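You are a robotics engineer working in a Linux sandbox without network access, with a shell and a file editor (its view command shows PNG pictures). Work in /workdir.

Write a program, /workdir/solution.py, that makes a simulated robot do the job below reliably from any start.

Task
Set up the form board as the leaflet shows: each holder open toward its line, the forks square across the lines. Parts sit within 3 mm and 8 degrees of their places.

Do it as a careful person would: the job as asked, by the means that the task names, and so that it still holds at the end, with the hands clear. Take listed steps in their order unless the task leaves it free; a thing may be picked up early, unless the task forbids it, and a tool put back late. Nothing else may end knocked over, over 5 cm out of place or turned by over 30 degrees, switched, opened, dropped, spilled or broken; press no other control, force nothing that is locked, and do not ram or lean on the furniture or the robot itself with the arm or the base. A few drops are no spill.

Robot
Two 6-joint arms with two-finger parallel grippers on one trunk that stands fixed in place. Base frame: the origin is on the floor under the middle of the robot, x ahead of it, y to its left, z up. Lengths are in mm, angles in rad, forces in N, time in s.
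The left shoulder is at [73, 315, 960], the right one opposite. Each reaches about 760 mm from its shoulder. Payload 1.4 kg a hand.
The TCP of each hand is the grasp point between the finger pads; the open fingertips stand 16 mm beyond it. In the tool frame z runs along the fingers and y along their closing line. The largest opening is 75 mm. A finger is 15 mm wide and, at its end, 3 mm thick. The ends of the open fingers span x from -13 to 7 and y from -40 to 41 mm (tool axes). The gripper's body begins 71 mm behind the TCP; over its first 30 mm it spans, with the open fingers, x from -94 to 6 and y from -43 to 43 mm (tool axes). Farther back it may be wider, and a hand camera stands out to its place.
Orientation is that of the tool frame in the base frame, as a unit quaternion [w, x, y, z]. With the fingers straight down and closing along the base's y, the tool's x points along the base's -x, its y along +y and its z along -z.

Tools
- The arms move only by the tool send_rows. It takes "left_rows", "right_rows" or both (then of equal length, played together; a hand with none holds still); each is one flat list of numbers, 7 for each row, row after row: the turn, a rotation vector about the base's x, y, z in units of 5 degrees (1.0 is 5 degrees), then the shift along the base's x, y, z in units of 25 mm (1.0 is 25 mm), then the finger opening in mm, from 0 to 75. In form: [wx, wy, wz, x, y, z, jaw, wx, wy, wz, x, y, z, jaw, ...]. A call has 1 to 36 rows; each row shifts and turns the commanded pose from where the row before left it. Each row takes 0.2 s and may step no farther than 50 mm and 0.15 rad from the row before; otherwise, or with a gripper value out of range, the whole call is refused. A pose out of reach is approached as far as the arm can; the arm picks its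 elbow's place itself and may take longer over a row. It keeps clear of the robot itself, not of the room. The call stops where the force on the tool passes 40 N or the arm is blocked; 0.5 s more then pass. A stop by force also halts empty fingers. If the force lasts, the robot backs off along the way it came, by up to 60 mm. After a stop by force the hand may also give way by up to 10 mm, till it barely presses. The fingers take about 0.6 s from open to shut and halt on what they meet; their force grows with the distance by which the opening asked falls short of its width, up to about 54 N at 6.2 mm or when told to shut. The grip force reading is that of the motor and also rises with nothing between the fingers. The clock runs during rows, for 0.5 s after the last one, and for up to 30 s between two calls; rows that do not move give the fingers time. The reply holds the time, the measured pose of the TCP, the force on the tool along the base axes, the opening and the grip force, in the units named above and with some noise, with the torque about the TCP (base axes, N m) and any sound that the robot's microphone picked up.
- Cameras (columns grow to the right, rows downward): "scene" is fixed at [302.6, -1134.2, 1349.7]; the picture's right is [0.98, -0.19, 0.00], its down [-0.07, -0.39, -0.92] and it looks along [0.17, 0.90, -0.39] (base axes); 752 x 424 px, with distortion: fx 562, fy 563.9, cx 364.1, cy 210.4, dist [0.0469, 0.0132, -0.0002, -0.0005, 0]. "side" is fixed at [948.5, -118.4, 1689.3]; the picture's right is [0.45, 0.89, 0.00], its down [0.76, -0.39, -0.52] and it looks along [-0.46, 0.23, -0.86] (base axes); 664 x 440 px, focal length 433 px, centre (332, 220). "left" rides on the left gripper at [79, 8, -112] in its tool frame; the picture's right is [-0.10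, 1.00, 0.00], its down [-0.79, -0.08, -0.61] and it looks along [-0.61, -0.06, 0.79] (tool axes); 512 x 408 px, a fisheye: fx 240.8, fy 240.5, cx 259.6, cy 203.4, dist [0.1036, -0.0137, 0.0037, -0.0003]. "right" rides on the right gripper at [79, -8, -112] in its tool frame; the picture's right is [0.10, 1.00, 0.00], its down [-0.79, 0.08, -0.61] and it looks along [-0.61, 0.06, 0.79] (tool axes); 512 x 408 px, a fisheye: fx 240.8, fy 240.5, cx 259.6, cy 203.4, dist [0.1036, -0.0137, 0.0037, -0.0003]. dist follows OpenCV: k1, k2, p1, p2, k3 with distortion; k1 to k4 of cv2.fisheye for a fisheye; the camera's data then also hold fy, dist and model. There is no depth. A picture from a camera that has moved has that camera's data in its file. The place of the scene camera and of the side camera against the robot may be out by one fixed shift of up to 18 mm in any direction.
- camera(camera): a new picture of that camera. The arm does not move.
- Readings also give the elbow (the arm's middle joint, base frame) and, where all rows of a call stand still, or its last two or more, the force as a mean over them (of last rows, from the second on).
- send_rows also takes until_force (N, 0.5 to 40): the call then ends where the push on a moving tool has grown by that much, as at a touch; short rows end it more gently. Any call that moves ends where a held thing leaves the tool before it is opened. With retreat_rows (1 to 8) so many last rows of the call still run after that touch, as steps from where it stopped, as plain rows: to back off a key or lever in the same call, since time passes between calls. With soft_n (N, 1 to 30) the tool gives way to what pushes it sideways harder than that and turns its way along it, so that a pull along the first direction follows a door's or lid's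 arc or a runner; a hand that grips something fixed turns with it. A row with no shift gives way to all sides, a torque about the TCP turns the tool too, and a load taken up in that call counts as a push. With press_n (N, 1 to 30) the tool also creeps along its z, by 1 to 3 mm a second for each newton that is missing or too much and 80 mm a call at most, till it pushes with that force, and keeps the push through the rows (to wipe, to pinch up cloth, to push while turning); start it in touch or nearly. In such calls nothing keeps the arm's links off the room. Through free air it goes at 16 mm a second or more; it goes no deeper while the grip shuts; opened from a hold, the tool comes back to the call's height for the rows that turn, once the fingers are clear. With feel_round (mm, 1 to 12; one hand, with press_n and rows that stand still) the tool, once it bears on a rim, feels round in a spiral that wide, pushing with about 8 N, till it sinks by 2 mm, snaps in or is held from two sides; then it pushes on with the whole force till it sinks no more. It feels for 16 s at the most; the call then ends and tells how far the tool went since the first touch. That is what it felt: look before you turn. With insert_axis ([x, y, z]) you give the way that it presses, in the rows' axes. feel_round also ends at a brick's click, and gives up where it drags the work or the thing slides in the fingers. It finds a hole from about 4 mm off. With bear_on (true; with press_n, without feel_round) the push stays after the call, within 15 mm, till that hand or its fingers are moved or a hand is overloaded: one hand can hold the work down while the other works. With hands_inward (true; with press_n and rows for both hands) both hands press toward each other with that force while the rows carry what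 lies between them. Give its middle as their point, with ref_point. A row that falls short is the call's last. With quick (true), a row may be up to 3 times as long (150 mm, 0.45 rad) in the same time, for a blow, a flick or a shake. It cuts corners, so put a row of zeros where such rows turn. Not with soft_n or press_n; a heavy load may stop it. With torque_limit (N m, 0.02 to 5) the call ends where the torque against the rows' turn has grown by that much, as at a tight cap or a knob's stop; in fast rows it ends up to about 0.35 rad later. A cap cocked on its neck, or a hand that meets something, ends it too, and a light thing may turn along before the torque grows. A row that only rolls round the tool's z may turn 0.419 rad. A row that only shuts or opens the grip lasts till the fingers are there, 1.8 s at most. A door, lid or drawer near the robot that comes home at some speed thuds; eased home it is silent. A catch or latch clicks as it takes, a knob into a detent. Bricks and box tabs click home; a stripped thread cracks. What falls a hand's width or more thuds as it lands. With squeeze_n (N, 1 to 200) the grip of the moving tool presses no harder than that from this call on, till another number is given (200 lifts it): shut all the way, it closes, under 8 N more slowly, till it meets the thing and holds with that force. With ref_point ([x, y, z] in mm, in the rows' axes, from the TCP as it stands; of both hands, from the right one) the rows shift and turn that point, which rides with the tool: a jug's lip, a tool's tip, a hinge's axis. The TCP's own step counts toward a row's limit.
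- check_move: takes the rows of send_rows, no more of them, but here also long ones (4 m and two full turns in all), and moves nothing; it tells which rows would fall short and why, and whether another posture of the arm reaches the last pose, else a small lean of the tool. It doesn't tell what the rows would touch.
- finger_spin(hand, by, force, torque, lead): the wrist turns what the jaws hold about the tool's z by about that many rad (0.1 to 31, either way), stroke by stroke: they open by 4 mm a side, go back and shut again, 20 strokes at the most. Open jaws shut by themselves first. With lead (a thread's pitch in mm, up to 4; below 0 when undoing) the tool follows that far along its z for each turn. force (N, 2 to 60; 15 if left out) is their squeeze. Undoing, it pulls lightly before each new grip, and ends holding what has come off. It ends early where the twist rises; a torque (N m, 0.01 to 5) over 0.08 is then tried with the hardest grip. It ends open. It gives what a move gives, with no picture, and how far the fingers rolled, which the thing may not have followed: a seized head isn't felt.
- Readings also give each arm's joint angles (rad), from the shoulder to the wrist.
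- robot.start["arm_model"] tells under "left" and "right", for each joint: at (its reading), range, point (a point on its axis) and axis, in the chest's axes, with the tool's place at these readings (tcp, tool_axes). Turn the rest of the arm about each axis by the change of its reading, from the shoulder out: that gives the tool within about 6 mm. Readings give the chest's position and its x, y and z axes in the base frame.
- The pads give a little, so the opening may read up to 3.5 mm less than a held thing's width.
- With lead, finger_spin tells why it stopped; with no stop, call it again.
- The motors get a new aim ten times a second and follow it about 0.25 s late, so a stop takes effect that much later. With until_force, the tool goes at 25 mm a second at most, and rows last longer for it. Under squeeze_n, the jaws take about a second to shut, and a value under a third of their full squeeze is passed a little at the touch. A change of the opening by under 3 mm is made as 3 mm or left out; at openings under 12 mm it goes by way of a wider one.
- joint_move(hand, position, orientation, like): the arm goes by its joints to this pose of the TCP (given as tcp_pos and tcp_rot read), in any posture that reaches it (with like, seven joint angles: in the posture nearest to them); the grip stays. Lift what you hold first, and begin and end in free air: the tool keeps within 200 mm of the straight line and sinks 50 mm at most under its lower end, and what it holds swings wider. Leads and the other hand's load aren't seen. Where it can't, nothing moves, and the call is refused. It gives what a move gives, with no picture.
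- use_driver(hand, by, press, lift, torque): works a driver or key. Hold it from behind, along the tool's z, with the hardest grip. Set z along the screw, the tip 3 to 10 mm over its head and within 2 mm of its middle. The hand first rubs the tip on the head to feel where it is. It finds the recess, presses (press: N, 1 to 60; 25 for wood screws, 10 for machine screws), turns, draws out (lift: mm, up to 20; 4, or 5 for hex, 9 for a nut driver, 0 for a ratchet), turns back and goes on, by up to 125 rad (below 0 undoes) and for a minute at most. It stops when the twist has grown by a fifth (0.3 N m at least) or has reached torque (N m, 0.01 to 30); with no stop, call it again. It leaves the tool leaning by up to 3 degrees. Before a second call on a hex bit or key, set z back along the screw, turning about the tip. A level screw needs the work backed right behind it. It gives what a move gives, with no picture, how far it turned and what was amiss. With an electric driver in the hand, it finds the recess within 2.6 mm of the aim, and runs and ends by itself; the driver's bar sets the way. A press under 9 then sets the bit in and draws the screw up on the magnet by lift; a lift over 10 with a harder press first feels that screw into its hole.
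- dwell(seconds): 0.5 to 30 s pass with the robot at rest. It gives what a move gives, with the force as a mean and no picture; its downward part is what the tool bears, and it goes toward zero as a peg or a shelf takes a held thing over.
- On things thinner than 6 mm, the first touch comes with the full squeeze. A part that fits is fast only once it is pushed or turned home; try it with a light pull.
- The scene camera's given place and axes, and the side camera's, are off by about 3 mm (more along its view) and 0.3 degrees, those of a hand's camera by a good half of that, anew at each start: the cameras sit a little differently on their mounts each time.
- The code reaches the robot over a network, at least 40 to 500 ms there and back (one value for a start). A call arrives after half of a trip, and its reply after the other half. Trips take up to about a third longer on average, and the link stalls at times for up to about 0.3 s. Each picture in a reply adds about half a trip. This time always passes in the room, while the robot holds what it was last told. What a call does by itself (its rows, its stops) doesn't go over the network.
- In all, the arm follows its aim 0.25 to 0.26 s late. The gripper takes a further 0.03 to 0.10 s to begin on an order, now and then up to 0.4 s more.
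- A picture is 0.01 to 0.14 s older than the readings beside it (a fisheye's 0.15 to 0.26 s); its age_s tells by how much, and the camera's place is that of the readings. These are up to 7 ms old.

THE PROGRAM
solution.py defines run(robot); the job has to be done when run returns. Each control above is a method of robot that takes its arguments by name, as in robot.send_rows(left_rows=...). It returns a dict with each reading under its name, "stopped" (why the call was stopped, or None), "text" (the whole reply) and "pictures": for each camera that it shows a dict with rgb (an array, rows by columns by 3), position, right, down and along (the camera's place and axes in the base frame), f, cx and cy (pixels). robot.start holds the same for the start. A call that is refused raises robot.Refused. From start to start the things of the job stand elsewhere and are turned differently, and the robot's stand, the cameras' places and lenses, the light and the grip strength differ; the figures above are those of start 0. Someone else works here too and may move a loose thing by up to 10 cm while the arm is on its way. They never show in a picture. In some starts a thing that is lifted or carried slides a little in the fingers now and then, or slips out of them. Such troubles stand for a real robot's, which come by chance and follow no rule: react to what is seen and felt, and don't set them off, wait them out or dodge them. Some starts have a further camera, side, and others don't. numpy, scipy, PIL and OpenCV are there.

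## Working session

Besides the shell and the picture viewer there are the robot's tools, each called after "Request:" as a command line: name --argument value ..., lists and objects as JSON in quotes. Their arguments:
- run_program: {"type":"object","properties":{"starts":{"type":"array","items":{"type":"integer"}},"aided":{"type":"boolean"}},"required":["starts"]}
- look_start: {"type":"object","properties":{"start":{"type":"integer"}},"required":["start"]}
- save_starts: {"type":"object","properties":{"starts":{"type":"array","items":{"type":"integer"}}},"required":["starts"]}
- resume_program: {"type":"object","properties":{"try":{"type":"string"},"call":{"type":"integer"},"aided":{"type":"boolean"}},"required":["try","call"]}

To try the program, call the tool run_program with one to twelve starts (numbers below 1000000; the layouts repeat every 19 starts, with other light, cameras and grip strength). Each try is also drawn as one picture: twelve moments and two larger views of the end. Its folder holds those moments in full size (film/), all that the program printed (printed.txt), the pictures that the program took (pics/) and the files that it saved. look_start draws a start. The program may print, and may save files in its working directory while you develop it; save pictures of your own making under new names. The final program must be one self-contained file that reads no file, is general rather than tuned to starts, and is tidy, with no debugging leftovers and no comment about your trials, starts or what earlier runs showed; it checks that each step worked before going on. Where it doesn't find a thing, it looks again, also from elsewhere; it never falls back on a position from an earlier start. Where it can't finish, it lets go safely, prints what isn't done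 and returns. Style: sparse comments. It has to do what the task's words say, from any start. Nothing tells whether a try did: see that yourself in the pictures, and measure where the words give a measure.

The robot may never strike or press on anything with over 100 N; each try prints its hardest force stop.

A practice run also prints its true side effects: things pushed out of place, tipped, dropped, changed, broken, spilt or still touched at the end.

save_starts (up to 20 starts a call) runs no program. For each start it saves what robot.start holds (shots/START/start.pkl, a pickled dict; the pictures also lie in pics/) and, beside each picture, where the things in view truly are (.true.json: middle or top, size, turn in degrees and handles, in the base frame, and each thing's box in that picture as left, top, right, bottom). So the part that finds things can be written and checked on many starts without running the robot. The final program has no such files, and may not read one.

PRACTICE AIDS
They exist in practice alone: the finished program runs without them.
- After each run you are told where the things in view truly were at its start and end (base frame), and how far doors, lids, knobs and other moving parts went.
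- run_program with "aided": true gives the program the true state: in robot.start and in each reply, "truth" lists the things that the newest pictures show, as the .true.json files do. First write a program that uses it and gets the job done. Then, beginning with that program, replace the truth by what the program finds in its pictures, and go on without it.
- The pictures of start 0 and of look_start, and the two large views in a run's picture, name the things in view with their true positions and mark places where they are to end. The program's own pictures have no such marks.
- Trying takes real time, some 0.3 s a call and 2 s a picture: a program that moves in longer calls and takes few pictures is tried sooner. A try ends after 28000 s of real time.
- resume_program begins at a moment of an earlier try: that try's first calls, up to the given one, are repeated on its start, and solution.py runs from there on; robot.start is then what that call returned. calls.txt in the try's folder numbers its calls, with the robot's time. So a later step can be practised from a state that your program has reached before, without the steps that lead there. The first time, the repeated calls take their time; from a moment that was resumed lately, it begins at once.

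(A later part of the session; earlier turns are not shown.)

```bash
cd /workdir && cat src/65_lookout* src/25_parts*
```

```text
# ---------------------------------------------------------------- keeping track of the parts

Fit = collections.namedtuple("Fit", "T covariance value inside edges lead views", defaults=[2])
CLEAR_LEAD = 0.12


class Part:
    def __init__(self, colour, fit, since):
        self.colour, self.model, self.since = colour, MODELS[colour], since
        self.failures = self.relays = self.drags = 0
        self.take(fit)

    def take(self, fit):
        self.fit, self.T = fit, fit.T

    @property
    def centre(self):
        return carry(self.T, self.model.centre)


def sits(part, colour, place):
    if part.colour != colour or part.T is None:
        return False
    lowered = shift(-UP * np.clip(part.T[2, 3], -1.5, 1.5)) @ part.T
    return np.all(np.less(part.model.apart(lowered, place), (2.3, rad(5.5))))


class Lookout(Workplace):
    def __init__(self, robot):
        super().__init__(robot)
        self.stocked, self.lost = False, {}

    def read_views(self, views):
        for view in views:
            view.evidence = Evidence(view, self.solids, view.balls)

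    def find_leaflet(self):
        """Lays the leaflet's foot where no picture shows the mat, with mat round it."""
        cells = np.stack(np.meshgrid(np.arange(100, 500, 3.0), np.arange(-480, 480, 3.0), [TABLE], indexing="ij"), -1)[:, :, 0]
        mat = np.zeros(cells.shape[:2], np.float32)
        for view in self.views:
            seen = view.evidence.maps["mat"] * view.evidence.bench / np.float32(100)
            uv = view.project(cells)
            mat += sample(seen, uv) * view.lens.inside(uv) * (norm(cells - view.T[:3, 3]) < 600)
        mat = cv2.GaussianBlur(ramp(mat, 0.3, 1), (0, 0), 1)

        def border(out):
            return np.array([(-out, y, 0) for y in np.linspace(-210, 210, 43)]
                            + [(x, s * (210 + out), 0) for s in (1, -1) for x in np.arange(0, 90, 6)])

        def score(T):
            def seen(P):
                return sample(mat, ((carry(T, P)[..., :2] - cells[0, 0, :2]) / 3)[..., ::-1]).mean(1)
            return seen(border(5)) + seen(border(16)) - 2 * seen(border(-5)) - 2 * seen(border(-25) + (10, 0, 0))

        best, spread = np.array([230, 0, 0.0]), np.array([90, 170, 0.45])
        for k in range(7):
            tried = best + self.random.uniform(-1, 1, (3000 if k else 12000, 3)) * spread * 0.45 ** k
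            T = pose(rot(UP * tried[:, 2:]), tried * (1, 1, 0))
            value = score(T)
            best = tried[value.argmax()]
        if value.max() > 0.6:
            self.leaflet = T[value.argmax()]
            self.set_station()

    def best_views(self, views, centre, things, count=4):
        """The pictures that show a place best, from different sides, oldest first; the newest is preferred."""
        P = centre + 9 * np.vstack([np.eye(3), -np.eye(3)[:2], np.zeros(3)])
        rays = unit(np.array([v.T[:3, 3] for v in views]) - centre)
        worth = np.array([self.shown(v, P, things).mean() ** 2 * min((230 / norm(v.T[:3, 3] - centre)) ** 2, 1.3) for v in views])
        chosen, least = [], 0.12 * worth.max()
        worth[-1] *= 2
        while len(chosen) < count and worth.max() > least:
            chosen.append(worth.argmax())
            worth *= np.clip(angle(rays, rays[chosen[-1]]) / 0.6, 0.3, 1)
            worth[chosen] = 0
        return [views[k] for k in sorted(chosen)]

    @staticmethod
    def shown(view, P, things=()):
        at = np.clip(np.rint(view.project(P)).astype(int), 0, view.lens.size - 1)
        return view.unhidden(P, things) & (view.evidence.front[at[..., 1], at[..., 0]] > norm(P - view.T[:3, 3]) - 3)

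    def fit(self, colour, centre, views, things, guess=None, search=False, loyalty=0):
        """The pose of a part near a place: searched among all poses, or only near a guess, which loyalty favours."""
        model = MODELS[colour]
        patches = [Patch(v, centre, model.reach + 18, colour, things) for v in views]
        bearing = [s for s in self.solids if s.distance(centre) < model.radius + 25]

        def score(T, coarse=0):
            gap = support_gap(model, T, bearing)
            unlikely = np.minimum(0.03 * np.maximum(gap - 1.5, 0), 0.4) + 0.06 * np.maximum(-gap - 1.5, 0)
            return match(patches, T, coarse) - unlikely * (0.4 if coarse else 1)

        if guess is None or search:
            T = seeds_near(model, centre, self.random)
            T, _ = climb(score, T, model.centre, np.repeat([0.3, 4], 3), self.random, (90, 50, 30, 16, 8, 5), 4)
            best = T[distinct(model, T, 3)] if guess is None else np.array([T[0], guess])
            T = np.concatenate([best[1:], best[0] @ model.lookalikes])
            T, value = climb(score, T, model.centre, np.repeat([0.12, 2.5], 3), self.random, (26, 14, 8, 6, 5, 4), 2, 24)
        else:
            T, value = climb(score, guess[None], model.centre, np.repeat([0.06, 2], 3), self.random, (1,) * 6, 2, 50)
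        rivals = [k for k in distinct(model, T, 3) if value[k] > value[0] - 0.2]
        prior = np.diag(np.repeat([0.08, 4.0], 3) ** 2)
        fits = [polish(patches, T[k], prior, resting_pulls(model, bearing)) for k in rivals]
        poses = np.array([f[0] for f in fits])
        values = np.maximum(score(poses), value[rivals] - 0.03)
        best = (values if guess is None else values + loyalty * (model.apart(poses, guess)[1] < 0.3)).argmax()
        inside, edges, seen = sum(p.worth * np.array(p.measure(fits[best][0][None]))[:, 0] for p in patches)
        lead = values[best] - np.max(np.delete(values, best), initial=values[best] - 0.25)
        return Fit(*fits[best], values[best], inside / (seen + 0.05), edges / (seen + 0.05), lead, len(views))

    def candidates(self, colour, views):
        """Places where patches of a colour in the pictures agree, with their votes."""
        found = [(v.T[:3, 3], ray, reach) for v in views for ray, reach in zip(*blobs(v, colour))]
        if not found:
            return []
        heights = np.arange(-10, {"orange": 36, "black": 14}.get(colour, 24), 3.0)
        P = np.array([eye + np.outer(reach + heights / ray[2], ray) for eye, ray, reach in found])
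        above = P[..., 2] - self.station.top(P)
        votes, weight = np.zeros(P.shape[:2]), np.full(P.shape[:2], 0.3)
        for v in views:
            worth = self.shown(v, P) * np.minimum((260 / norm(P - v.T[:3, 3])) ** 2, 1)
            votes += worth * sample(cv2.blur(v.evidence.hints(colour) / np.float32(100), (5, 5)), v.project(P))
            weight += worth
        votes = votes / weight - 0.002 * np.abs(above - 18) - 2 * ((above < 2) | (above > 70))
        best = votes.argmax(1)
        return sorted(((votes[i, k], P[i, k], found[i][0]) for i, k in enumerate(best)), key=lambda c: -c[0])

    def explained(self, P, eye, without=None):
        """Whether a known part lies on the line from the eye through the point."""
        rays = unit(P + 2.5 * np.vstack([np.eye(3), -np.eye(3)]) - eye)
        return any(np.isfinite(depth(m.solids, carry(inv(T), eye), rays @ T[:3, :3])).any()
                   for m, T in self.things(without) if norm(np.cross(rays[0], carry(T, m.middle) - eye)) < m.radius + 5)

    def loose(self, colour=None):
        return [p for p in self.parts if colour in (None, p.colour) and not any(sits(p, *place) for place in PLACES)]

    def missing(self, colour):
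        return STOCK[colour] - sum(p.colour == colour for p in self.parts)

    def detect(self, views, colours=("red", "blue", "yellow", "green", "orange", "black", "white")):
        """Adds the parts of these colours that the pictures show and that are not known yet."""
        for colour in colours:
            tried = []
            for vote, P, eye in self.candidates(colour, views):
                surplus = self.missing(colour) <= 0
                if vote < (0.4 if surplus else 0.08) or len(tried) > 12:
                    break
                if self.explained(P, eye) or any(norm(P - Q) < 9 for Q in tried):
                    continue
                tried.append(P)
                chosen = self.best_views(views, P, self.things())
                fit = chosen and self.fit(colour, P, chosen, self.things())
                if fit and self.believable(colour, fit) and fit.value > 0.55 * surplus:
                    self.parts.append(Part(colour, fit, views[0].number))

    def believable(self, colour, fit, part=None):
        mine = carry(fit.T, MODELS[colour].few_points)
        overlap = max((np.mean(distance(m.solids, carry(inv(T), mine)) < -1) for m, T in self.things(part)), default=0)
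        least = 0.17 if colour == "white" and self.station.top(carry(fit.T, NEST.centre)) > -10 else 0.3
        return fit.value > least and fit.inside + 0.6 * fit.edges > 1.2 * least and overlap < 0.1

    def views_since(self, number):
        return [v for v in self.views if v.number >= number]

    def refit(self, part, search=False):
        views = self.views_since(part.since)
        views = views and self.best_views(views, part.centre, self.things(part))
        if views:
            loyalty = 0.15 * (hole_of(part.model, part.T) is not None)
            part.take(self.fit(part.colour, part.centre, views, self.things(part), part.T, search, loyalty))

    def take_stock(self):
        """Reads the pictures so far: the leaflet's place, then the parts."""
        for view in self.views:
            view.arm.replace(view, self.things())
        self.read_views(self.views)
        self.find_leaflet()
        self.read_views(self.views)
        self.detect(self.views)
        for view in self.views:
            view.arm.replace(view, self.things())
        for part in self.parts:
            self.refit(part, search=part.fit.lead < CLEAR_LEAD)
        self.stocked = True

    def forget(self, part, where, since):
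        self.parts.remove(part)
        self.lost[part.colour] = where, since

    def review(self, view):
        """Follows what a new picture shows to have changed."""
        for part in [p for p in self.loose() if p.T is not None and p.since <= view.number]:
            things = self.things(part)
            if norm(part.centre - view.T[:3, 3]) > 340 or self.shown(view, carry(part.T, part.model.hull), things).mean() < 0.3:
                continue
            patch = Patch(view, part.centre, part.model.reach + 4, part.colour, things)
            inside, edges, seen = np.ravel(patch.measure(part.T[None], 1))
            if seen < 0.6 or (inside + 0.6 * edges) / seen > 0.5 * min(part.fit.value, 1):
                continue
            fit = self.fit(part.colour, part.centre, [view], things, part.T, True)
            self.log('review', part.colour, part.centre, np.array([inside, edges, seen, part.fit.value]), np.array(fit[2:]), np.array(part.model.apart(fit.T, part.T)))  #dev
            if not self.believable(part.colour, fit, part):
                if fit.inside < -0.15 or inside / seen < -0.3:
                    self.forget(part, part.centre, view.number)
            elif fit.value > inside + 0.6 * edges + 0.35 and np.any(np.greater(part.model.apart(fit.T, part.T), (5, 0.3))):
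                part.take(fit)
                part.since = view.number
        self.detect([view])

    def look(self, arm):
        view = self.picture(arm)
        if self.stocked:
            self.read_views([view])
            if view.sure:
                self.review(view)
        return view

    def sight(self, arm, cameras, P, ground):
        """How well each camera pose shows each point, from 0 to 1."""
        X = carry(inv(cameras), P)
        uv, reach = arm.lens.project(X), norm(X)
        at = np.clip(uv.astype(int), 0, arm.lens.size - 1)
        rays = unit(cameras[:, None, :3, 3] - P)
        seen = arm.lens.inside(uv, 25) & arm.open_view[at[..., 1], at[..., 0]] & ground.in_sight(P, rays)
        return seen * np.minimum((270 / reach) ** 2, 1) * np.clip(rays[..., 2] * 2.2 - 0.45, 0, 1)

    def viewpoints(self, arm, count=500, heights=(95, 230)):
        q = self.postures(arm, count, heights)
        q = q[self.room(arm, q, self.ground(), 75, other=arm.partner.home) > 19]
        return q, arm.links(q)[0] @ arm.mount(arm.x)

    def go_and_look(self, arm, q, worth):
        """Looks from the best posture that can be reached."""
        detour = (np.abs(q - arm.q) * (1, 1, 1, 0.7, 0.7, 0.5)).max(1)
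        for k in np.argsort(-worth / (1 + 0.25 * detour))[:6]:
            if worth[k] > 0 and self.go(arm, q[k], 75):
                return self.look(arm)

    def survey(self, P, need, least=3.0, most=12, until=lambda: False):
        """Takes pictures till the points have been seen as well as needed, as far as they can be."""
        need, eyes = need * np.ones(len(P)), []
        for arm in self.busiest_first():
            mine = arm.side * (P[:, 1] - (self.arms[0].root(self.arms[0].x)[1, 3] + 300)) > -60
            for _ in range(most):
                q, cameras = self.viewpoints(arm)
                if len(arm.fixes) < 2:
                    worth = self.sight(arm, cameras, HOLE_MARKS + (0, 0, 5), self.ground()).sum(1) * least
                else:
                    worth = np.minimum(self.sight(arm, cameras, P[mine], self.ground()), np.minimum(need[mine], 0.7)).sum(1)
                if not len(q) or worth.max() < least or until():
                    break
                novelty = np.min([ramp(norm(cameras[:, :3, 3] - eye), -50, 130) for eye in eyes] + [np.ones(len(q))], axis=0)
                view = self.go_and_look(arm, q, worth * novelty)
                if view and view.sure:
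                    eyes.append(view.T[:3, 3])
                    need = np.maximum(need - np.minimum(self.sight(arm, view.T[None], P, self.ground())[0], 0.7), 0)

    def bench_points(self, step=28):
        P = np.stack(np.meshgrid(np.arange(-195, 320, step), np.arange(-620, 621, step), [0.0]), -1).reshape(-1, 3)
        P[:, 2] = self.station.top(P) + 12
        reach = np.min([norm((P - a.root(a.x)[:3, 3])[:, :2]) for a in self.arms], axis=0)
        return P[(P[:, 2] < 14) & (P[:, 2] > TABLE) & (reach < 740)]

    def search(self, colour):
        """Looks for a part: round where it was last seen, then all over the bench."""
        where, since = self.lost.pop(colour, (None, 0))
        P, known = self.bench_points(20), self.missing(colour)
        areas = [] if where is None else [P[norm((P - where)[:, :2]) < r] for r in (115, 240)]
        for area in areas + [P]:
            since = next(self.numbers) if area is P else since
            self.survey(area, 1.1, max(len(area) / 150, 2), until=lambda: self.missing(colour) < known)
            if self.missing(colour) >= known and self.views_since(since):
                self.detect(self.views_since(since), [colour])
            if self.missing(colour) < known:
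                return

    def gone(self, part, views):
        """Whether the pictures speak against a part being there. A nest on the white board is told by its bore."""
        seat = hole_of(part.model, part.T)
        if part.colour != "white" or seat is None:
            return part.fit.value < -0.02
        hole, bore = carry(seat, np.outer((-2.2, 29.7), UP))
        gaps = [norm(v.spots - v.project(bore)).min() for v in views
                if v.unhidden(bore[None], self.things(part))[0] and unit(v.T[:3, 3] - bore)[2] > 0.55
                and norm(v.project(bore) - v.project(hole)) > 5]
        return part.fit.value < 0.12 and min(gaps, default=0) > 3

    def relocate(self, part, views):
        """Tries whether a part that matches poorly matches better at a patch of its colour nearby."""
        things, tried = self.things(part), [part.centre]
        for vote, P, eye in self.candidates(part.colour, views):
            new = norm(P - part.centre) < 70 and norm(P - tried).min() > 9 and not self.explained(P, eye, part)
            chosen = new and vote > 0.08 and len(tried) < 4 and self.best_views(views, P, things)
            if chosen:
                tried.append(P)
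                fit = self.fit(part.colour, P, chosen, things)
                if fit.value > part.fit.value + 0.1 and self.believable(part.colour, fit, part):
                    part.take(fit)

    def inspect(self, parts):
        """Looks at parts afresh, from more than one side."""
        if not parts:
            return
        since = next(self.numbers)
        self.survey(np.array([p.centre + (0, 0, p.model.reach) for p in parts]), 1.1, 0.25, 5)
        views = self.views_since(since)
        for part in parts:
            if part in self.parts and views and self.best_views(views, part.centre, self.things(part)):
                part.since = since
                self.refit(part, search=True)
                if part.fit.value < 0.6 and hole_of(part.model, part.T) is None:
                    self.relocate(part, views)
                self.log_part('inspected', part)  #dev
                if self.gone(part, views):
                    self.forget(part, part.centre, since)


# ---------------------------------------------------------------- the parts (origin on the board's top, z up)

def sphere_points(n):
    z = 1 - (np.arange(n) + 0.5) * 2 / n
    a = np.arange(n) * PI * (3 - 5 ** 0.5)
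    return np.c_[np.sqrt(1 - z * z) * np.cos(a), np.sqrt(1 - z * z) * np.sin(a), z]


SIGHTS = sphere_points(240)
Outline = collections.namedtuple("Outline", "points along rim")
Templates = collections.namedtuple("Templates", "spots areas tags points along weights")
TAGS = ("body", "steel", "bore")


class Model:
    def __init__(self, kind, solids, centre, symmetry, detail, boost=(1, 1), pins=((0, 0),), step=2.0):
        """detail is the weight of the metal and the bore in a match, boost that of the colour and of the edges."""
        self.kind, self.solids, self.symmetry, self.detail, self.boost = kind, solids, symmetry, detail, boost
        self.centre = np.array([0, 0, centre], float)
        self.pins = np.array([(x, y, 0.0) for x, y in pins])
        corners = np.vstack([s.vertices for s in solids])
        self.middle = (corners.min(0) + corners.max(0)) / 2
        self.radius = norm(corners - self.middle).max()
        self.reach = norm(corners - self.centre).max()
        self.hull = corners[ConvexHull(corners).vertices]
        found = []
        for s in solids:
            others = [o for o in solids if o is not s]
            for a, b, n1, n2 in s.edges:
                n = int(np.ceil(norm(b - a) / step))
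                for P in a + np.outer((np.arange(n) + 0.5) / n, b - a):
                    sharp = n1 @ n2 < 0.75
                    probes = P + 0.3 * np.array([n1 - 0.5 * n2, n2 - 0.5 * n1])
                    seam = others and distance(others, probes).min() < 0 < distance(others, P[None] + 0.3 * (n1 + n2))
                    buried = others and distance(others, P[None] + 0.3 * (n1 + n2)) < 0
                    if not seam and not buried:
                        found.append((*P, *unit(b - a), *n1, *n2, sharp, norm(b - a) / n))
        self.edge_table = np.array(found)

    def points(self):
        return surface_points(self.solids, 3.0)

    def few_points(self):
        return surface_points(self.solids, 0.22 * self.radius + 1)

    def templates(self):
        """For each line of sight, points spread over what is seen of the part and along its edges."""
        def spread(count, among):
            return np.linspace(0, among, count, endpoint=False).astype(int)

        grid = np.moveaxis(np.mgrid[-1:1:61j, -1:1:61j], 0, -1).reshape(-1, 2) * self.radius
        cell, rows = (self.radius / 30) ** 2, []
        grid = grid[norm(grid) < self.radius]
        grid = grid[np.argsort(np.rint(grid[:, 0] / 4) * 1e3 + grid[:, 1], kind="stable")]
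        tag_of = np.array([TAGS.index(s.tag) for s in self.solids])
        for sight in SIGHTS:
            origins = self.middle + 100 * sight + grid @ align(UP, sight)[:, :2].T
            hits = np.array([s.hit(origins, -sight) for s in self.solids])
            far, tags = hits.min(0), tag_of[hits.argmin(0)]
            spots, areas = [], []
            for count, k in ((70, tags == 0), (30, tags > 0)):
                k = np.flatnonzero(k & np.isfinite(far))
                areas += [len(k) * cell / count] * count
                spots += list(k[spread(count, len(k))]) if len(k) else [spots[0] if spots else far.argmin()] * count
            edge = self.outline(self.middle + 250 * sight)
            length = np.cumsum(norm(np.cross(edge.along, sight)))
            k = np.searchsorted(length, (np.arange(110) + 0.5) / 110 * length[-1])
            along = edge.along[k] / norm(np.cross(edge.along[k], sight))[:, None] * length[-1] / 110
            rows.append((origins[spots] - far[spots, None] * sight, areas, tags[spots], edge.points[k], along, edge.rim[k]))
        spots, areas, tags, points, along, rim = (np.array(x, np.float32) for x in zip(*rows))
        areas *= np.where(tags > 0, self.detail, 1)
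        steel = distance([s for s in self.solids if s.tag == "body"], points) > 0.5
        weights = ((0.7 + 0.3 * rim) * np.where(steel, min(self.detail, 1), 1)).astype(np.float32)
        along /= (norm(along) * rim * weights).sum(1).mean()
        return Templates(spots, areas / areas.sum(1).mean(), tags.astype(np.int32), points, along, weights)

    def lookalikes(self):
        """Turns of the part that leave it looking much the same."""
        turns = Rotation.create_group("O").as_matrix() if self.symmetry else np.array([np.eye(3), np.diag([1.0, -1, -1])])
        return pose(turns, self.centre - turns @ self.centre)

    def apart(self, A, B):
        """How far poses differ: in mm at the centre, and in rad beyond the part's symmetry."""
        turns = [angle(A[..., :3, 2], B[..., :3, 2])]
        if self.symmetry:
            a = angle(A[..., :3, 0], B[..., :3, 0])
            turns.append(a if self.symmetry == 1 else np.minimum(a, PI - a))
        return norm(carry(A, self.centre) - carry(B, self.centre)), np.max(turns, axis=0)

    def nearest(self, T, like):
        """The pose that is the same as T for this part and turned most like the other."""
        if not self.symmetry:
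            return pose(align(like[:3, 2], T[:3, 2]) @ like[:3, :3], T[:3, 3])
        return T @ turn(UP * PI) if self.symmetry == 2 and T[:3, 0] @ like[:3, 0] < 0 else T

    def outline(self, eye):
        """The edge points seen from eye, their directions, lengths and whether they lie on the rim."""
        E = self.edge_table
        front1, front2 = (((eye - E[:, :3]) * E[:, k:k + 3]).sum(1) > 0 for k in (6, 9))
        rim = front1 != front2
        keep = rim | (front1 & (E[:, 12] > 0))
        E, rim = E[keep], rim[keep]
        to = E[:, :3] + 0.05 * (E[:, 6:9] + E[:, 9:12]) - eye
        seen = depth(self.solids, eye, unit(to)) > norm(to) - 0.5
        return Outline(E[seen, :3], E[seen, 3:6] * E[seen, 13:], rim[seen])


def pin(x=0):
    return lathe([(2.7, -PIN_LENGTH), (3.7, 1 - PIN_LENGTH), (3.7, 0.3)], (x, 0), "steel", 12)


HOLDER = Model("holder", [box(-22.8, 22.8, -17.8, 17.8, 0.3, 9.2), box(-22.8, -16.1, -17.8, 17.8, 9.2, 29.6),
                          box(-16.1, 22.8, 12.9, 17.8, 9.2, 23.6), box(-16.1, 22.8, -17.8, -12.9, 9.2, 23.6),
                          pin(-14), pin(14)], 12, 1, 2.5, (0.9, 1.7), pins=((-14, 0), (14, 0)))
NEST = Model("nest", [lathe([(12, 0), (12, 29.7)]), pin(), lathe([(3.6, 29.6), (3.6, 29.8)], tag="bore", sides=12)],
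             14, 0, 2.0, (1, 2.5))
POST = Model("post", [lathe([(10, 0), (10, 4.4)]), lathe([(6.5, 4.4), (6.5, 54.3)]),
                      lathe([(9.35, 54.3), (9.35, 57.2)]), pin()], 28, 0, 1.5)
FORK = Model("fork", [box(-13.2, 13.2, -6.8, 6.8, 0, 12), pin()]
             + [rod((s * x0, 0, z0), (s * x1, 0, z1), 2.4, "steel", 10) for s in (1, -1)
                for x0, z0, x1, z1 in ((8.6, 12, 8.6, 46), (8.6, 46, 12.2, 59.3))], 8, 2, 0.5, (1.5, 1.5))
MODELS = {"red": HOLDER, "blue": HOLDER, "yellow": HOLDER, "green": HOLDER, "white": NEST, "orange": POST, "black": FORK}
PLACES = ([(colour, place_pose(p)) for colour, p in HOLDER_PLACES.items()] + [("white", place_pose(p)) for p in NEST_PLACES]
          + [("orange", place_pose(p)) for p in POST_PLACES] + [("black", place_pose(p)) for p in FORK_PLACES])
STOCK = collections.Counter(colour for colour, _ in PLACES)
```

```bash
cd /workdir && cat src/20_station* && cat dev/y2.py dev/y3.py dev/ev.sh && ls runs | tail -20
```

```text
# ---------------------------------------------------------------- the board's drawing and the station

HOLDER_PLACES = {"red": (0, 200, -90), "blue": (118, 70, 180), "yellow": (-90, -202, 90), "green": (80, -200, 135)}
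NEST_PLACES = [(0, 22, 0), (-90, -148, 0)]
POST_PLACES = [(25, 94, 0), (-27, -12, 0), (-55, -61, 0), (29, -108, 0)]
FORK_PLACES = [(0, 140, 0), (66, 70, 90), (0, -75, 0), (35, -155, 45), (-90, -105, 0)]
SPARE_HOLES = [(80, 150), (85, -10), (100, -70), (-75, 35)]
FORK_RACK_HOLES = [(x, y) for x in range(-125, 126, 50) for y in (308, 362)]
HOLDER_RACK_HOLES = [(x, y) for x in (86, 22, -42, -106) for y in (-306, -334)]
PIN_PITCH, PIN_LENGTH, TABLE = 28.0, 14.0, -20.0


def place_pose(place):
    return pose(rot(UP * rad(place[2])), (place[0], place[1], 0))


HOLDER_HOLES = [tuple(carry(place_pose(p), (s * PIN_PITCH / 2, 0, 0))[:2])
                for p in HOLDER_PLACES.values() for s in (-1, 1)]
BOARD_HOLES = HOLDER_HOLES + [p[:2] for p in NEST_PLACES + POST_PLACES + FORK_PLACES] + SPARE_HOLES
HOLE_MARKS = np.array([(*h, -2.2) for h in BOARD_HOLES] + [(*h, 0) for h in FORK_RACK_HOLES + HOLDER_RACK_HOLES])

BOARD = box(-150, 150, -240, 240, TABLE, 0, "board")
STATION = [BOARD,
           box(-145, 145, 287, 383, TABLE, 0, "rack"), box(-145, 145, 275, 395, TABLE, TABLE + 3, "rack"),
           box(-140, 120, -354, -286, TABLE, 0, "rack"), box(-140, 120, -366, -274, TABLE, TABLE + 3, "rack"),
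           box(245, 470, -665, -495, TABLE, 110, "bin"), box(285, 470, 495, 685, TABLE, 15, "coil")]
BENCH = box(-207, 470, -685, 685, TABLE - 30, TABLE, "bench")
LEAFLET = Solid([(x, y, TABLE + z) for x, z in ((0, 0), (193, 0), (140, 265), (150, 265)) for y in (-210, 210)], "leaflet")
LEAFLET_ZONE = box(170, 480, -340, 340, TABLE, 250)
SHOULDER_PLATE = box(-80, 162, -440, 440, 830, 895, "robot")


def drawn_lines():
    """The printed strokes as (points, width)."""
    def frame(place, corners):
        return carry(place_pose(place), [(x, y, 0) for x, y in corners])[:, :2]

    def ring(place, r):
        return frame(place, [(r * np.cos(a), r * np.sin(a)) for a in np.linspace(0, 2 * PI, 17)])

    lines = [([(0, 177), (0, 36)], 6), ([(0, 8), (0, -120), (63.7, -183.7)], 6), ([(0, 70), (95, 70)], 3.5),
             ([(0, -35), (-55, -35), (-90, -70), (-90, -134)], 3.5), ([(-90, -162), (-90, -179)], 3.5),
             ([(143, 233), (-143, 233), (-143, -233), (143, -233), (143, 233)], 0.6),
             ([(-85, 227), (-137, 227), (-137, 83), (-85, 83), (-85, 227)], 0.5)]
    lines += [(frame(p, [(24, 20), (-25, 20), (-25, -20), (24, -20)]), 2) for p in HOLDER_PLACES.values()]
    lines += [(frame(p, [(15.5, 8.5), (-15.5, 8.5), (-15.5, -8.5), (15.5, -8.5), (15.5, 8.5)]), 0.8)
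              for p in FORK_PLACES]
    return lines + [(ring(p, 11.9), 1.5) for p in POST_PLACES] + [(ring(p, 13.7), 0.8) for p in NEST_PLACES]


def line_marks():
    """Points on the strokes, clear of holes and crossings, with their directions and widths."""
    marks = []
    for k, (points, width) in enumerate(drawn_lines()):
        for a, b in zip(np.array(points[:-1], float), np.array(points[1:], float)):
            n = max(int(norm(b - a) / (4 if width > 1 else 7)), 1)
            ends = 0.5 if n < 3 else 1
            marks += [(*(a + (b - a) * t), *unit(b - a), width, k) for t in np.linspace(ends / n, 1 - ends / n, max(n - 1, 1))]
    M = np.array(marks)
    gap = norm(M[:, None, :2] - M[None, :, :2]) - M[None, :, 4] / 2
    keep = (np.where(M[:, None, 5] != M[None, :, 5], gap, 99).min(1) > 3.5)
    keep &= norm(M[:, None, :2] - HOLE_MARKS[None, :, :2]).min(1) > 9.5
    M, zero = M[keep], np.zeros((keep.sum(), 1))
    return np.hstack([M[:, :2], zero]), np.hstack([M[:, 2:4], zero]), M[:, 4]


def ink_map():
    """Distance in mm from each square millimetre of the tops to the nearest print, hole or screw."""
    def at(points):
        return np.rint((np.array(points, float)[..., ::-1] + INK_ORIGIN[::-1]) * 16).astype(np.int32)

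    blank = np.ones(2 * INK_ORIGIN, np.uint8)
    for points, width in drawn_lines():
        cv2.polylines(blank, [at(points)], False, 0, max(int(width), 1), shift=4)
    for spots, r in ((BOARD_HOLES, 7), (FORK_RACK_HOLES + HOLDER_RACK_HOLES + SCREWS, 5)):
        for p in spots:
            cv2.circle(blank, at(p).tolist(), 16 * r, 0, -1, shift=4)
    for x0, x1, y0, y1 in LETTERING:
        cv2.rectangle(blank, *at([(x0, y0), (x1, y1)]).tolist(), 0, -1, shift=4)
    return cv2.distanceTransform(blank, cv2.DIST_L2, 5)


SCREWS = [(132, 224), (132, -224), (-132, -224), (-132, 40)]
LETTERING = [(x - 7, x + 7, y - 10, y + 10) for x, y in ((-32, 200), (118, 32), (-122, -202), (122, -200))] + [
    (-107, -91, 113, 197), (-119, -112, 92, 218), (-132, -124, 115, 196)]
INK_ORIGIN = np.array([160, 400])
INK = ink_map()
HOLES = cKDTree(HOLE_MARKS[:, :2])
LINE_POINTS, LINE_ALONG, LINE_WIDTH = line_marks()


# ---------------------------------------------------------------- the hand (tool frame)

def finger(sign):
    """One finger with its pad at y = 0, as two convex pieces."""
    tip = [(x, y, 15.5) for x in (6.5, -3) for y in (0, 3)]
    neck = [(6.5, 0.5, -7), (6.5, 6, -7), (-19, 0.5, -7), (-19, 4, -7)]
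    root = [(6.5, 2.5, -64), (6.5, 24, -64), (6.5, 24, -48), (-82, 2.5, -64), (-90, 24, -64),
            (-60, 2, -46), (-90, 24, -59)]
    return [Solid(np.array(v) * (1, sign, 1), "finger") for v in (tip + neck, neck + root)]


FINGER = {1: finger(1), -1: finger(-1)}
HAND_BODY = [box(-94, 6, -43, 43, -92, -70, "hand"), box(-88, -70, -12, 12, -112, -92, "hand"),
             lathe([(30, -195), (30, -92)], (-44, 0), "hand", 12)]
SLIDE = {s: box(-8, 6.5, -34 * s, 24 * s, -72, -62, "hand") for s in (1, -1)}
CAMERA_ARM = [box(72, 100, -21, 21, -135, -107), rod((-15, 0, -122), (80, 0, -122), 9)]
FINGER_POINTS = np.vstack([P[(P[:, 2] > -12) == tip] for tip, step in ((True, 6.0), (False, 12.0))
                           for P in [surface_points(FINGER[1], step)]]) + (0, 0.01, 0)
FINGERS = np.vstack([FINGER_POINTS, FINGER_POINTS * (1, -1, 1)])
BODY_POINTS = surface_points(HAND_BODY + CAMERA_ARM, 16.0)


def hand_depth(origin, rays, jaw):
    """Distance along rays (tool frame) to the hand."""
    d = depth(HAND_BODY, origin, rays)
    for s in (1, -1):
        d = np.minimum(d, depth(FINGER[s] + [SLIDE[s]], origin - (0, s * jaw / 2, 0), rays))
    return d



def finger_points(jaw):
    return FINGERS + np.sign(FINGERS) * (0, jaw / 2, 0)
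_op=Job.open_places
Job.open_places=lambda s:[p for p in _op(s) if p[0]=='yellow']
from vs import *
D='024_start163'
R=Replay.__new__(Replay);R.start=next(iter_calls('/workdir/runs/'+D))[2]
job=Job(R);rs=recs(D)
def state(n):
    r=[r for r in rs if r['n']<=n][-1]
    for a in job.arms:
        q=[x for x in rs if x['arm']==a.name and x['n']<=n][-1];a.x=q['x'];a.root_guess=q['root']@inv(twist(q['x'][30:36]))
    job.leaflet=r['leaflet'];job.set_station();job.parts=[Part(k,Fit(T,None,1,1,1,1),0) for k,T,_ in r['parts']]
    return next(p for p in job.parts if p.colour=='yellow')
if __name__=='__main__':
    p=state(170);arm=job.arms[0];root=arm.root(arm.x)[:3,3];print(root,p.T,arm.x[:6])
    for z in (-10,0,10,20):
        row=[]
        for tilt in (30,40,50,60,70,80):
            best=(0,0)
            for roll in (-115,-90,-45,0,45,90,115):
                r=np.arange(560,800,1.);P=root*(1,1,0)+np.outer(r,unit((704,190,0)))+z*UP
                q=arm.solve(np.array([aimed(arm,x,tilt,roll) for x in P]),True);ok=joint_room(q)>.0225
                if ok.any(): best=max(best,(r[ok].max(),roll))
            row.append(best)
        print(z,[(int(a),b) for a,b in row])
#!/bin/bash
# notable events of a batch
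for d in /workdir/runs/$1_*; do echo "## $(basename $d) layout $(( ${d##*start} % 19 )) steps $(grep -c '===' $d/log.txt)"; grep -E "DRAG|BARRED|ASTRAY|NO STEP|TROUBLE|no way|no room|replanned|SLID|missed|pushed|CLEAR|VERDICT|Error|stock [0-9]+ \{'" $d/log.txt | sed -E 's/ +/ /g' | cut -c1-${3:-150} | head -${2:-14}; done
020_start87
021_start106
021_start111
021_start115
021_start122
021_start128
021_start136
022_start140
022_start143
022_start146
022_start149
022_start153
022_start158
023_start158
024_start158
024_start160
024_start161
024_start163
024_start165
024_start167
```

```bash
cd /workdir && cat dev/harness.py && grep -n "DRAG\|dragged\|inspected yellow\|=== \|gripped" runs/024_start163/log.txt | cut -c1-260 | head -60
```

```text
# ---- development harness
import pickle as _pk, time as _time, sys as _sys
np.set_printoptions(precision=2, suppress=True, linewidth=190)
class Recorder:
    def __init__(s, robot):
        s.robot=robot; s.start=robot.start; s.Refused=robot.Refused; s.f=open('calls.pkl','wb'); s.put('start',{},robot.start); s.n=0; s.truth=None; s.clock=0
    def put(s,name,kw,r):
        r=dict(r)
        if 'pictures' in r:
            r['pictures']={k:dict(p,rgb=cv2.imencode('.png',p['rgb'])[1]) for k,p in r['pictures'].items()}
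        _pk.dump((name,kw,r),s.f); s.f.flush()
    def log(s,*a): print('[%d]'%s.n,*a,file=_LOG[0],flush=True)
    def __getattr__(s,name):
        def call(**kw):
            r=getattr(s.robot,name)(**kw)
            if name=='check_move': r=dict(r,truth=s.truth)
            s.put(name,kw,r); s.n+=1; s.last=r; s.truth=r.get('truth'); s.clock=r.get('clock',s.clock); return r
        return call
def load_calls(d):
    out=[];f=open(d+'/calls.pkl','rb')
    while True:
        try: n,kw,r=_pk.load(f)
        except (EOFError,_pk.UnpicklingError): return out
        for p in r.get('pictures',{}).values(): p['rgb']=cv2.imdecode(p['rgb'],1)
        out.append((n,kw,r))
class Replay:
    class Refused(Exception): pass
    class End(BaseException): pass
    def log(s,*a): pass
    def __init__(s,d): s.calls=load_calls(d); s.start=s.calls[0][2]; s.n=0; s.truth=None; s.clock=0
    def __getattr__(s,name):
        def call(**kw):
            s.n+=1
            if s.n>=len(s.calls) or s.calls[s.n][0]!=name: raise s.End(f'{s.n} {name}')
            s.last=s.calls[s.n][2]; s.truth=s.last.get('truth'); s.clock=s.last.get('clock',s.clock); return s.last
        return call
def true_board(start):
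    f=min(tuple(t['centre']) for t in start['truth'] if t['name']=='routing fork');return np.array([f[0]-25,f[1]-308,760.])
def aimed(arm,p,tilt=0,roll=0,side=0):
    r=arm.root(arm.x)[:3,3];a=np.arctan2(p[1]-r[1],p[0]-r[0])
    return pose(rot([0,0,a])@rot([0,-rad(tilt),0])@rot([rad(side),0,0])@rot([0,0,rad(roll)])@FINGERS_DOWN,p)
def true_parts(tr):
    B=true_board({'truth':tr}) if not isinstance(tr,tuple) else tr[1]
    if isinstance(tr,tuple): tr=tr[0]
    out=[]
    for t in tr:
        m={'clip':NEST,'guid':POST,'conn':HOLDER,'rout':FORK}.get(t['name'][:4])
        if m is not None: out.append((m,np.array(t['centre'])-B,t))
    return out
def compare(parts,TP,quiet=False):
    out=[]
    for p in parts:
        c=carry(p.T,p.model.middle);m,ct,t=min((x for x in TP if x[0] is p.model),key=lambda x:norm(x[1]-c))
        tilt=np.degrees(angle(p.T[:3,2],UP));yaw=np.degrees(np.arctan2(p.T[1,0],p.T[0,0]))
        dy={HOLDER:(yaw-t['yaw'])%360-180,FORK:(yaw-t['yaw'])%180-90}.get(m,0)
        bad=norm(c-ct)>3 or abs(tilt-t['tilt'])>5 or (abs(dy)>5 and t['tilt']<60)
        out.append((norm(c-ct),tilt-t['tilt'],bad))
        if bad or not quiet: print('%-6s'%p.colour,ct.astype(int),'err',(c-ct).round(1),'tilt %.0f/%d dyaw %.0f'%(tilt,t['tilt'],dy),np.array(p.fit[2:]),'BAD' if bad else '')
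    return np.array(out)
def iter_calls(d):
    f=open(d+'/calls.pkl','rb');n,kw,r=_pk.load(f)
    for p in r.get('pictures',{}).values(): p['rgb']=cv2.imdecode(p['rgb'],1)
    yield n,kw,r
def dump_scene(w,f='scene.pkl'):
    _pk.dump(dict(arms=[(a.x,a.root_guess) for a in w.arms],leaflet=w.leaflet,parts=[(p.colour,tuple(p.fit)) for p in w.parts]),open(f,'wb'))
def overlay(v,items,centre,half=45,s=4,pts=None):
    uv=v.project(np.asarray(centre,float));x,y=np.clip(np.rint(uv).astype(int),-100,600)
    im=np.pad(v.rgb,((300,300),(300,300),(0,0)))[y+300-half:y+300+half,x+300-half:x+300+half]
    im=cv2.resize(np.clip(255*(im/255)**.75,0,255).astype(np.uint8),None,fx=s,fy=s,interpolation=cv2.INTER_CUBIC)
    def put(P,c):
        for p in (v.project(P)-(x-half,y-half)+.5)*s-.5: cv2.circle(im,(int(round(p[0]*4)),int(round(p[1]*4))),2,c,-1,cv2.LINE_AA,2)
    for m,T in items: put(carry(T,m.outline(carry(inv(T),v.T[:3,3])).points),(0,255,255))
    if pts is not None: put(pts,(255,0,255))
    return im[::-1,::-1]
_LOG=[None]
def _log(s,*a):
    if _LOG[0] is not None: print('[%d]'%getattr(s.robot,'n',0),*[x.round(2) if isinstance(x,np.ndarray) else x for x in a],file=_LOG[0],flush=True)
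def _truth_err(s,m,T):
    tr=getattr(s.robot,'truth',None)
    if not tr: return ''
    c=carry(T,m.middle);L=[x for x in true_parts((tr,true_board(s.robot.start))) if x[0] is m and norm(x[1]-c)<40]
    if not L: return 'no truth'
    _,ct,t=min(L,key=lambda x:norm(x[1]-c));yaw=np.degrees(np.arctan2(T[1,0],T[0,0]))
    return 'err %s tilt %.0f/%.0f dyaw %.1f'%((c-ct).round(1),np.degrees(angle(T[:3,2],UP)),t['tilt'],{HOLDER:(yaw-t['yaw'])%360-180,FORK:(yaw-t['yaw'])%180-90}.get(m,0))
def _crop(s,v,m,T,tag):
    if _LOG[0] is None: return
    import os;os.makedirs('crops',exist_ok=True)
    cv2.imwrite('crops/%04d_%s.jpg'%(s.robot.n,tag),overlay(v,[(m,T)],carry(T,m.middle),64,2)[...,::-1])
def _log_part(s,tag,p):
    s.log(tag,p.colour,p.centre.round(1),'tilt %.0f yaw %.1f'%(np.degrees(angle(p.T[:3,2],UP)),np.degrees(np.arctan2(p.T[1,0],p.T[0,0]))),np.array(p.fit[2:]),_truth_err(s,p.model,p.T),'SITS' if any(sits(p,*x) for x in PLACES) else '')
    _crop(s,s.views[-1],p.model,p.T,tag[:3])
def _log_hold(s,v,patch,H,when,slid,gain):
    h=s.hold;m=h.part.model;T=v.tool@h.H
    d=lambda A:np.r_[np.degrees(rotvec(A[:3,:3]@H[:3,:3].T))[1],(carry(A,m.centre)-carry(H,m.centre))[[0,2]]].round(1)
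    s.log('hold',when,'w %.1f'%h.arm.width,'SLID' if np.allclose(h.H,slid) else 'stay',d(h.H),'alt',d(slid),'gain %.2f of %.2f'%(gain,match([patch],T[None])[0]),'' if v.placed else 'noreg',_truth_err(s,m,T))
    _crop(s,v,m,T,'hold')
def _log_step(s,colour,goal,st):
    if st is None: return s.log('=== NO STEP',colour,[(p.centre.astype(int).tolist(),len(s.picks(p,s.ground(p)))) for p in s.loose(colour)])
    s.log('===',st.part.colour,st.part.centre.astype(int),'tilt %.0f'%np.degrees(angle(st.part.T[:3,2],UP)),st.arm.name,'cost %.1f'%st.cost,'tool tilt %.0f'%np.degrees(np.arccos(-st.pick[2,2])),'grasp at',carry(st.grasp,PAD_MIDDLE).round(),'dir',st.grasp[:3,2].round(1),'y',st.grasp[:3,1].round(),'DIRECT' if st.target is goal else 'CLEAR' if goal is None else 'RELAY',st.target[:3,3].round(),'t %.0f cpu %.0f'%(getattr(s.robot,'clock',0),_time.process_time()))
def _log_stock(s):
    s.log('stock',len(s.parts),{c:s.missing(c) for c in STOCK if s.missing(c)},'open',len(s.open_places()),'leaflet',None if s.leaflet is None else s.leaflet[:2,3].round(),'views',len(s.views))
    for p in s.parts: s.log('   ',p.colour,p.centre.round(1),'tilt %.0f yaw %.1f'%(np.degrees(angle(p.T[:3,2],UP)),np.degrees(np.arctan2(p.T[1,0],p.T[0,0]))),np.array(p.fit[2:]))
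def _log_view(s,v):
    if _LOG[0] is None: return
    if not hasattr(s,'_vf'): s._vf=open('views.pkl','wb')
    h=s.hold
    _pk.dump(dict(n=s.robot.n,arm=v.arm.name,T=v.T,mount=v.mount,jaw=v.jaw,cov=v.covariance,placed=v.placed,white=np.median(v.arm.whites,0) if v.arm.whites else None,balls=v.balls,
        parts=[(p.colour,p.T,tuple(p.fit[2:])) for p in s.parts if p.T is not None],hold=h and (h.part.colour,h.H),leaflet=s.leaflet,x=v.arm.x,root=v.arm.root(v.arm.x),truth=getattr(s.robot,'truth',None)),s._vf);s._vf.flush()
Workplace.log_view=_log_view
Workplace.log,Workplace.log_part,Workplace.log_hold,Workplace.log_step,Workplace.log_stock=_log,_log_part,_log_hold,_log_step,_log_stock
_run=run
def run(robot):
    import traceback
    _LOG[0]=open('log.txt','w');robot=Recorder(robot)
    try: _run(robot)
    except Exception: traceback.print_exc(file=_LOG[0]);print(traceback.format_exc()[-300:])
    if 'truth' in robot.start:
        tr=robot.camera(camera='scene')['truth'];TP=true_parts((tr,true_board(robot.start)));worst=[0,0];bad=[]
        for c,T in PLACES:
            m=MODELS[c];L=[x for x in TP if x[0] is m]
            _,ct,t=min(L,key=lambda x:norm(x[1]-carry(T,m.middle)));e=norm(ct-carry(T,m.middle));yaw=np.degrees(np.arctan2(T[1,0],T[0,0]))
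            a=max(abs({HOLDER:(yaw-t['yaw'])%360-180,FORK:(yaw-t['yaw'])%180-90}.get(m,0)),t['tilt']);worst=np.maximum(worst,[e,a])
            if e>2.5 or a>6: bad.append((c,T[:2,3].tolist(),round(e,1),round(a)))
        print('VERDICT','BAD %s'%bad if bad else 'ok',worst,file=_LOG[0]);print('VERDICT','BAD %s'%bad if bad else 'ok',worst)
    print('calls',robot.n,'clock',robot.clock,'cpu %.0f'%_time.process_time());_LOG[0].flush()
18:[72] inspected yellow [204.1 -60.4  -2. ] tilt 89 yaw 81.4 [1.09 0.68 0.57 0.13 2.  ] err [-1.1 -0.7 -0.1] tilt 89/90 dyaw -1.6 
19:[72] === red [-179 -256    6] tilt 0 right cost 8.3 tool tilt 30 grasp at [ 0.  0. 12.] dir [-0.5  0.  -0.9] y [-0. -1.  0.] RELAY [13.  2. 14.] t 183 cpu 51
22:[78] gripped 35.2 of 35.6
23:[79] hold gripped w 35.2 stay [ 0.5 -0.4 -0.3] alt [ 1.6 -0.5 -0.4] gain 0.02 of 1.03  err [ 0.1 -0.4 -0. ] tilt 0/0 dyaw 0.4
27:[96] === red [11  0 25] tilt 0 left cost 3.2 tool tilt 37 grasp at [ 0.  9. 12.] dir [ 0.   0.6 -0.8] y [-1.  0.  0.] DIRECT [  0. 200.   0.] t 230 cpu 56
30:[105] gripped 45.3 of 45.6
31:[106] hold gripped w 45.3 stay [ 0.9  0.1 -0.1] alt [1.9 0.  0.2] gain 0.05 of 0.93  err [ 1.1 -0.9 -0.9] tilt 1/0 dyaw 0.0
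39:[119] === blue [ -49 -265    6] tilt 27 right cost 13.9 tool tilt 27 grasp at [ 0.  9. 12.] dir [ 0.  0. -1.] y [ 1. -0.  0.] RELAY [-105.  181.   12.] t 279 cpu 60
42:[129] gripped 45.3 of 45.6
43:[130] hold gripped w 45.3 stay [-0.3 -0.8 -0.6] alt [-0.1 -1.3  0. ] gain 0.02 of 1.20  err [ 0.1 -0.3 -1. ] tilt 27/26 dyaw 0.2
47:[149] === blue [-109  173   20] tilt 42 left cost 7.9 tool tilt 63 grasp at [ 9.  0. 16.] dir [-0.8  0.  -0.6] y [-0. -1.  0.] DIRECT [118.  70.   0.] t 346 cpu 66
50:[156] gripped 35.3 of 35.6
51:[157] hold gripped w 35.3 stay [-0.1  0.  -0. ] alt [ 0.2 -0.   0. ] gain 0.01 of 0.43 noreg err [-0.3 -0.1  1. ] tilt 42/42 dyaw 0.4
58:[170] === DRAG yellow [204.06 -60.36  -2.04] [-24.75 -53.97   0.  ] [  0.42  -0.53   0.74 198.38  -0.89  -0.39   0.22 -48.54   0.18  -0.75  -0.64  27.67]
59:[184] dragged [-33.82 -60.22  -0.  ] [ 8.4  3.5 -1.2]
61:[192] inspected yellow [203.5 -99.2   3.8] tilt 42 yaw 74.5 [0.86 0.55 0.35 0.   2.  ] err [-3.3 -2.   2.7] tilt 42/42 dyaw -10.5 
62:[192] === DRAG yellow [203.54 -99.25   3.82] [-28.45 -16.67   0.  ] [  -0.16    0.64    0.75  189.16    0.99    0.05    0.16 -113.95    0.06    0.77   -0.64   43.25]
63:[199] dragged [-14.12  -2.81  -0.  ] [-2.6 -0.9  2. ]
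65:[207] inspected yellow [207.3 -96.6   1.2] tilt 42 yaw 87.8 [0.83 0.55 0.61 0.03 2.  ] err [-0.5  0.6  0.1] tilt 42/42 dyaw 1.8 
66:[207] === DRAG yellow [207.25 -96.59   1.2 ] [-35.93  77.85   0.  ] [  -0.15    0.64    0.76  195.55    0.99    0.05    0.15 -117.31    0.06    0.77   -0.64   37.78]
67:[214] dragged [-6.82  0.34 -0.  ] [1.5 0.8 2. ]
68:[222] inspected yellow [209.7 -96.1   1.1] tilt 44 yaw 90.0 [1.05 0.57 0.57 0.09 2.  ] err [-1.2 -0.   0. ] tilt 44/42 dyaw 1.0 
69:[222] === DRAG yellow [209.72 -96.07   1.06] [-38.41  83.23   0.  ] [  -0.15    0.64    0.76  199.6     0.99    0.05    0.15 -116.51    0.06    0.77   -0.64   37.92]
70:[226] dragged [-9.93 -1.86 -0.  ] [-12.8  -1.8   3. ]
72:[233] inspected yellow [212.5 -96.2   0.6] tilt 41 yaw 90.7 [1.01 0.55 0.65 0.12 2.  ] err [ 0.7 -0.2 -0.6] tilt 41/42 dyaw 0.7 
73:[233] === DRAG yellow [212.46 -96.17   0.57] [-42.01  91.33   0.  ] [  -0.15    0.64    0.76  201.03    0.99    0.05    0.15 -116.21    0.06    0.77   -0.64   37.63]
74:[238] dragged [-7.03  0.19 -0.  ] [ 0.  -0.2  3.1]
76:[246] inspected yellow [213.9 -94.9   1. ] tilt 41 yaw 94.2 [1.08 0.58 0.52 0.11 2.  ] err [ 0.2 -0.1 -0.2] tilt 41/42 dyaw 1.2 
77:[246] === DRAG yellow [213.92 -94.94   0.96] [-42.16  91.27   0.  ] [  -0.15    0.64    0.76  203.91    0.99    0.05    0.15 -117.98    0.06    0.77   -0.64   37.48]
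78:[253] dragged [-7.53 -1.39 -0.  ] [-9.5 -1.4  3.7]
80:[261] inspected yellow [217.  -94.    0.8] tilt 41 yaw 98.1 [1.14 0.56 0.56 0.14 2.  ] err [ 0.2 -0.4 -0.4] tilt 41/42 dyaw 1.1 
81:[261] === NO STEP yellow [([216, -94, 0], 0)]
82:[267] inspected yellow [216.8 -93.9   0.8] tilt 41 yaw 97.4 [1.06 0.57 0.62 0.16 2.  ] err [ 0.1 -0.2 -0.3] tilt 41/42 dyaw 0.4 
83:[267] === NO STEP yellow [([216, -93, 0], 0)]
84:[273] inspected yellow [216.2 -94.6   0.8] tilt 43 yaw 98.7 [1.06 0.56 0.59 0.06 2.  ] err [-0.6 -1.  -0.2] tilt 43/42 dyaw 1.7 
85:[273] === green [-184 -174    1] tilt 43 right cost 5.9 tool tilt 51 grasp at [ 9.  0. 16.] dir [-0.5  0.  -0.9] y [-0. -1.  0.] DIRECT [  80. -200.    0.] t 611 cpu 84
88:[283] gripped 35.2 of 35.6
89:[284] hold gripped w 35.2 stay [0.2 0.5 0.4] alt [2.5 0.8 0. ] gain 0.06 of 0.70 noreg err [ 0.6  0.2 -0.6] tilt 43/43 dyaw -0.4
94:[298] === white [-189  199    8] tilt 0 right cost 0.7 tool tilt 30 grasp at [ 0.  0. 17.] dir [ 0.5  0.  -0.9] y [0. 1. 0.] DIRECT [ 0. 22.  0.] t 663 cpu 87
98:[304] gripped 22.8 of 24
99:[305] hold gripped w 22.8 stay [ 0.2 -0.2 -0.3] alt [ 0.1 -0.  -0.7] gain 0.03 of 0.70 noreg err [ 1.2 -0.1 -0.9] tilt 0/0 dyaw 0.0
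106:[322] === white [-105  465    8] tilt 0 left cost 1.2 tool tilt 45 grasp at [ 0.  0. 17.] dir [ 0.7  0.  -0.7] y [0. 1. 0.] DIRECT [ -90. -148.    0.] t 712 cpu 90
109:[332] gripped 22.4 of 24
110:[333] hold gripped w 22.4 stay [-0.  -0.4 -0.4] alt [-0.  -0.5 -0.4] gain 0.01 of 0.14 noreg err [-0.7 -0.4  0.5] tilt 0/0 dyaw 0.0
115:[346] === orange [-178  300   22] tilt 0 right cost 3.2 tool tilt 45 grasp at [-1.  0. 17.] dir [ 0.7  0.  -0.7] y [0. 1. 0.] DIRECT [  29. -108.    0.] t 765 cpu 93
119:[355] gripped 14.8 of 13
120:[356] hold gripped w 14.8 stay [-0.2 -0.1 -0.4] alt [-28.4   5.8  -0.3] gain 0.05 of 0.10 noreg err [0.2 0.8 1.3] tilt 1/0 dyaw 0.0
126:[368] === orange [-137  414   22] tilt 0 left cost 1.4 tool tilt 22 grasp at [ 1.  0. 18.] dir [-0.4  0.  -0.9] y [0. 1. 0.] DIRECT [25. 94.  0.] t 818 cpu 96
131:[377] gripped 11.6 of 13
132:[378] hold gripped w 11.6 stay [-0.1 -0.5 -0.5] alt [-0.2 -0.  -1.2] gain 0.01 of 0.55  err [ 0.6  0.4 -0. ] tilt 0/0 dyaw 0.0
137:[393] === orange [-49 257  22] tilt 0 left cost 2.9 tool tilt 37 grasp at [-1.  0. 34.] dir [ 0.6  0.  -0.8] y [0. 1. 0.] DIRECT [-27. -12.   0.] t 873 cpu 100
140:[401] gripped 16.2 of 13
141:[402] hold gripped w 16.2 stay [-0.4  0.   0.1] alt [-2.4 -0.1  1.2] gain 0.03 of 0.76  err [ 0.7 -0.1 -1. ] tilt 1/1 dyaw 0.0
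146:[415] === orange [-29 468  22] tilt 0 left cost 1.6 tool tilt 38 grasp at [ 1.  0. 18.] dir [-0.6  0.  -0.8] y [0. 1. 0.] DIRECT [-55. -61.   0.] t 922 cpu 102
149:[423] gripped 11.6 of 13
150:[424] hold gripped w 11.6 stay [ 0.5  0.4 -0.1] alt [0.9 0.2 0.3] gain 0.01 of 0.46  err [0.6 0.5 0.1] tilt 1/1 dyaw 0.0
157:[445] === black [ 25 362   9] tilt 0 left cost 13.2 tool tilt 22 grasp at [-5.  0. 12.] dir [ 0.4  0.  -0.9] y [0. 1. 0.] RELAY [-75.  35.   0.] t 991 cpu 110
160:[453] gripped 12.9 of 13.6
161:[454] hold gripped w 12.9 stay [0.  0.5 0.3] alt [-2.1  0.1  2. ] gain 0.04 of 0.15 noreg err [-0.1 -1.   0.4] tilt 0/1 dyaw -0.4
169:[472] === black [-74  34   8] tilt 0 left cost 8.0 tool tilt 52 grasp at [ 0.  0. 56.] dir [ 0.   0.8 -0.6] y [-1.  0.  0.] DIRECT [66. 70.  0.] t 1050 cpu 118
```

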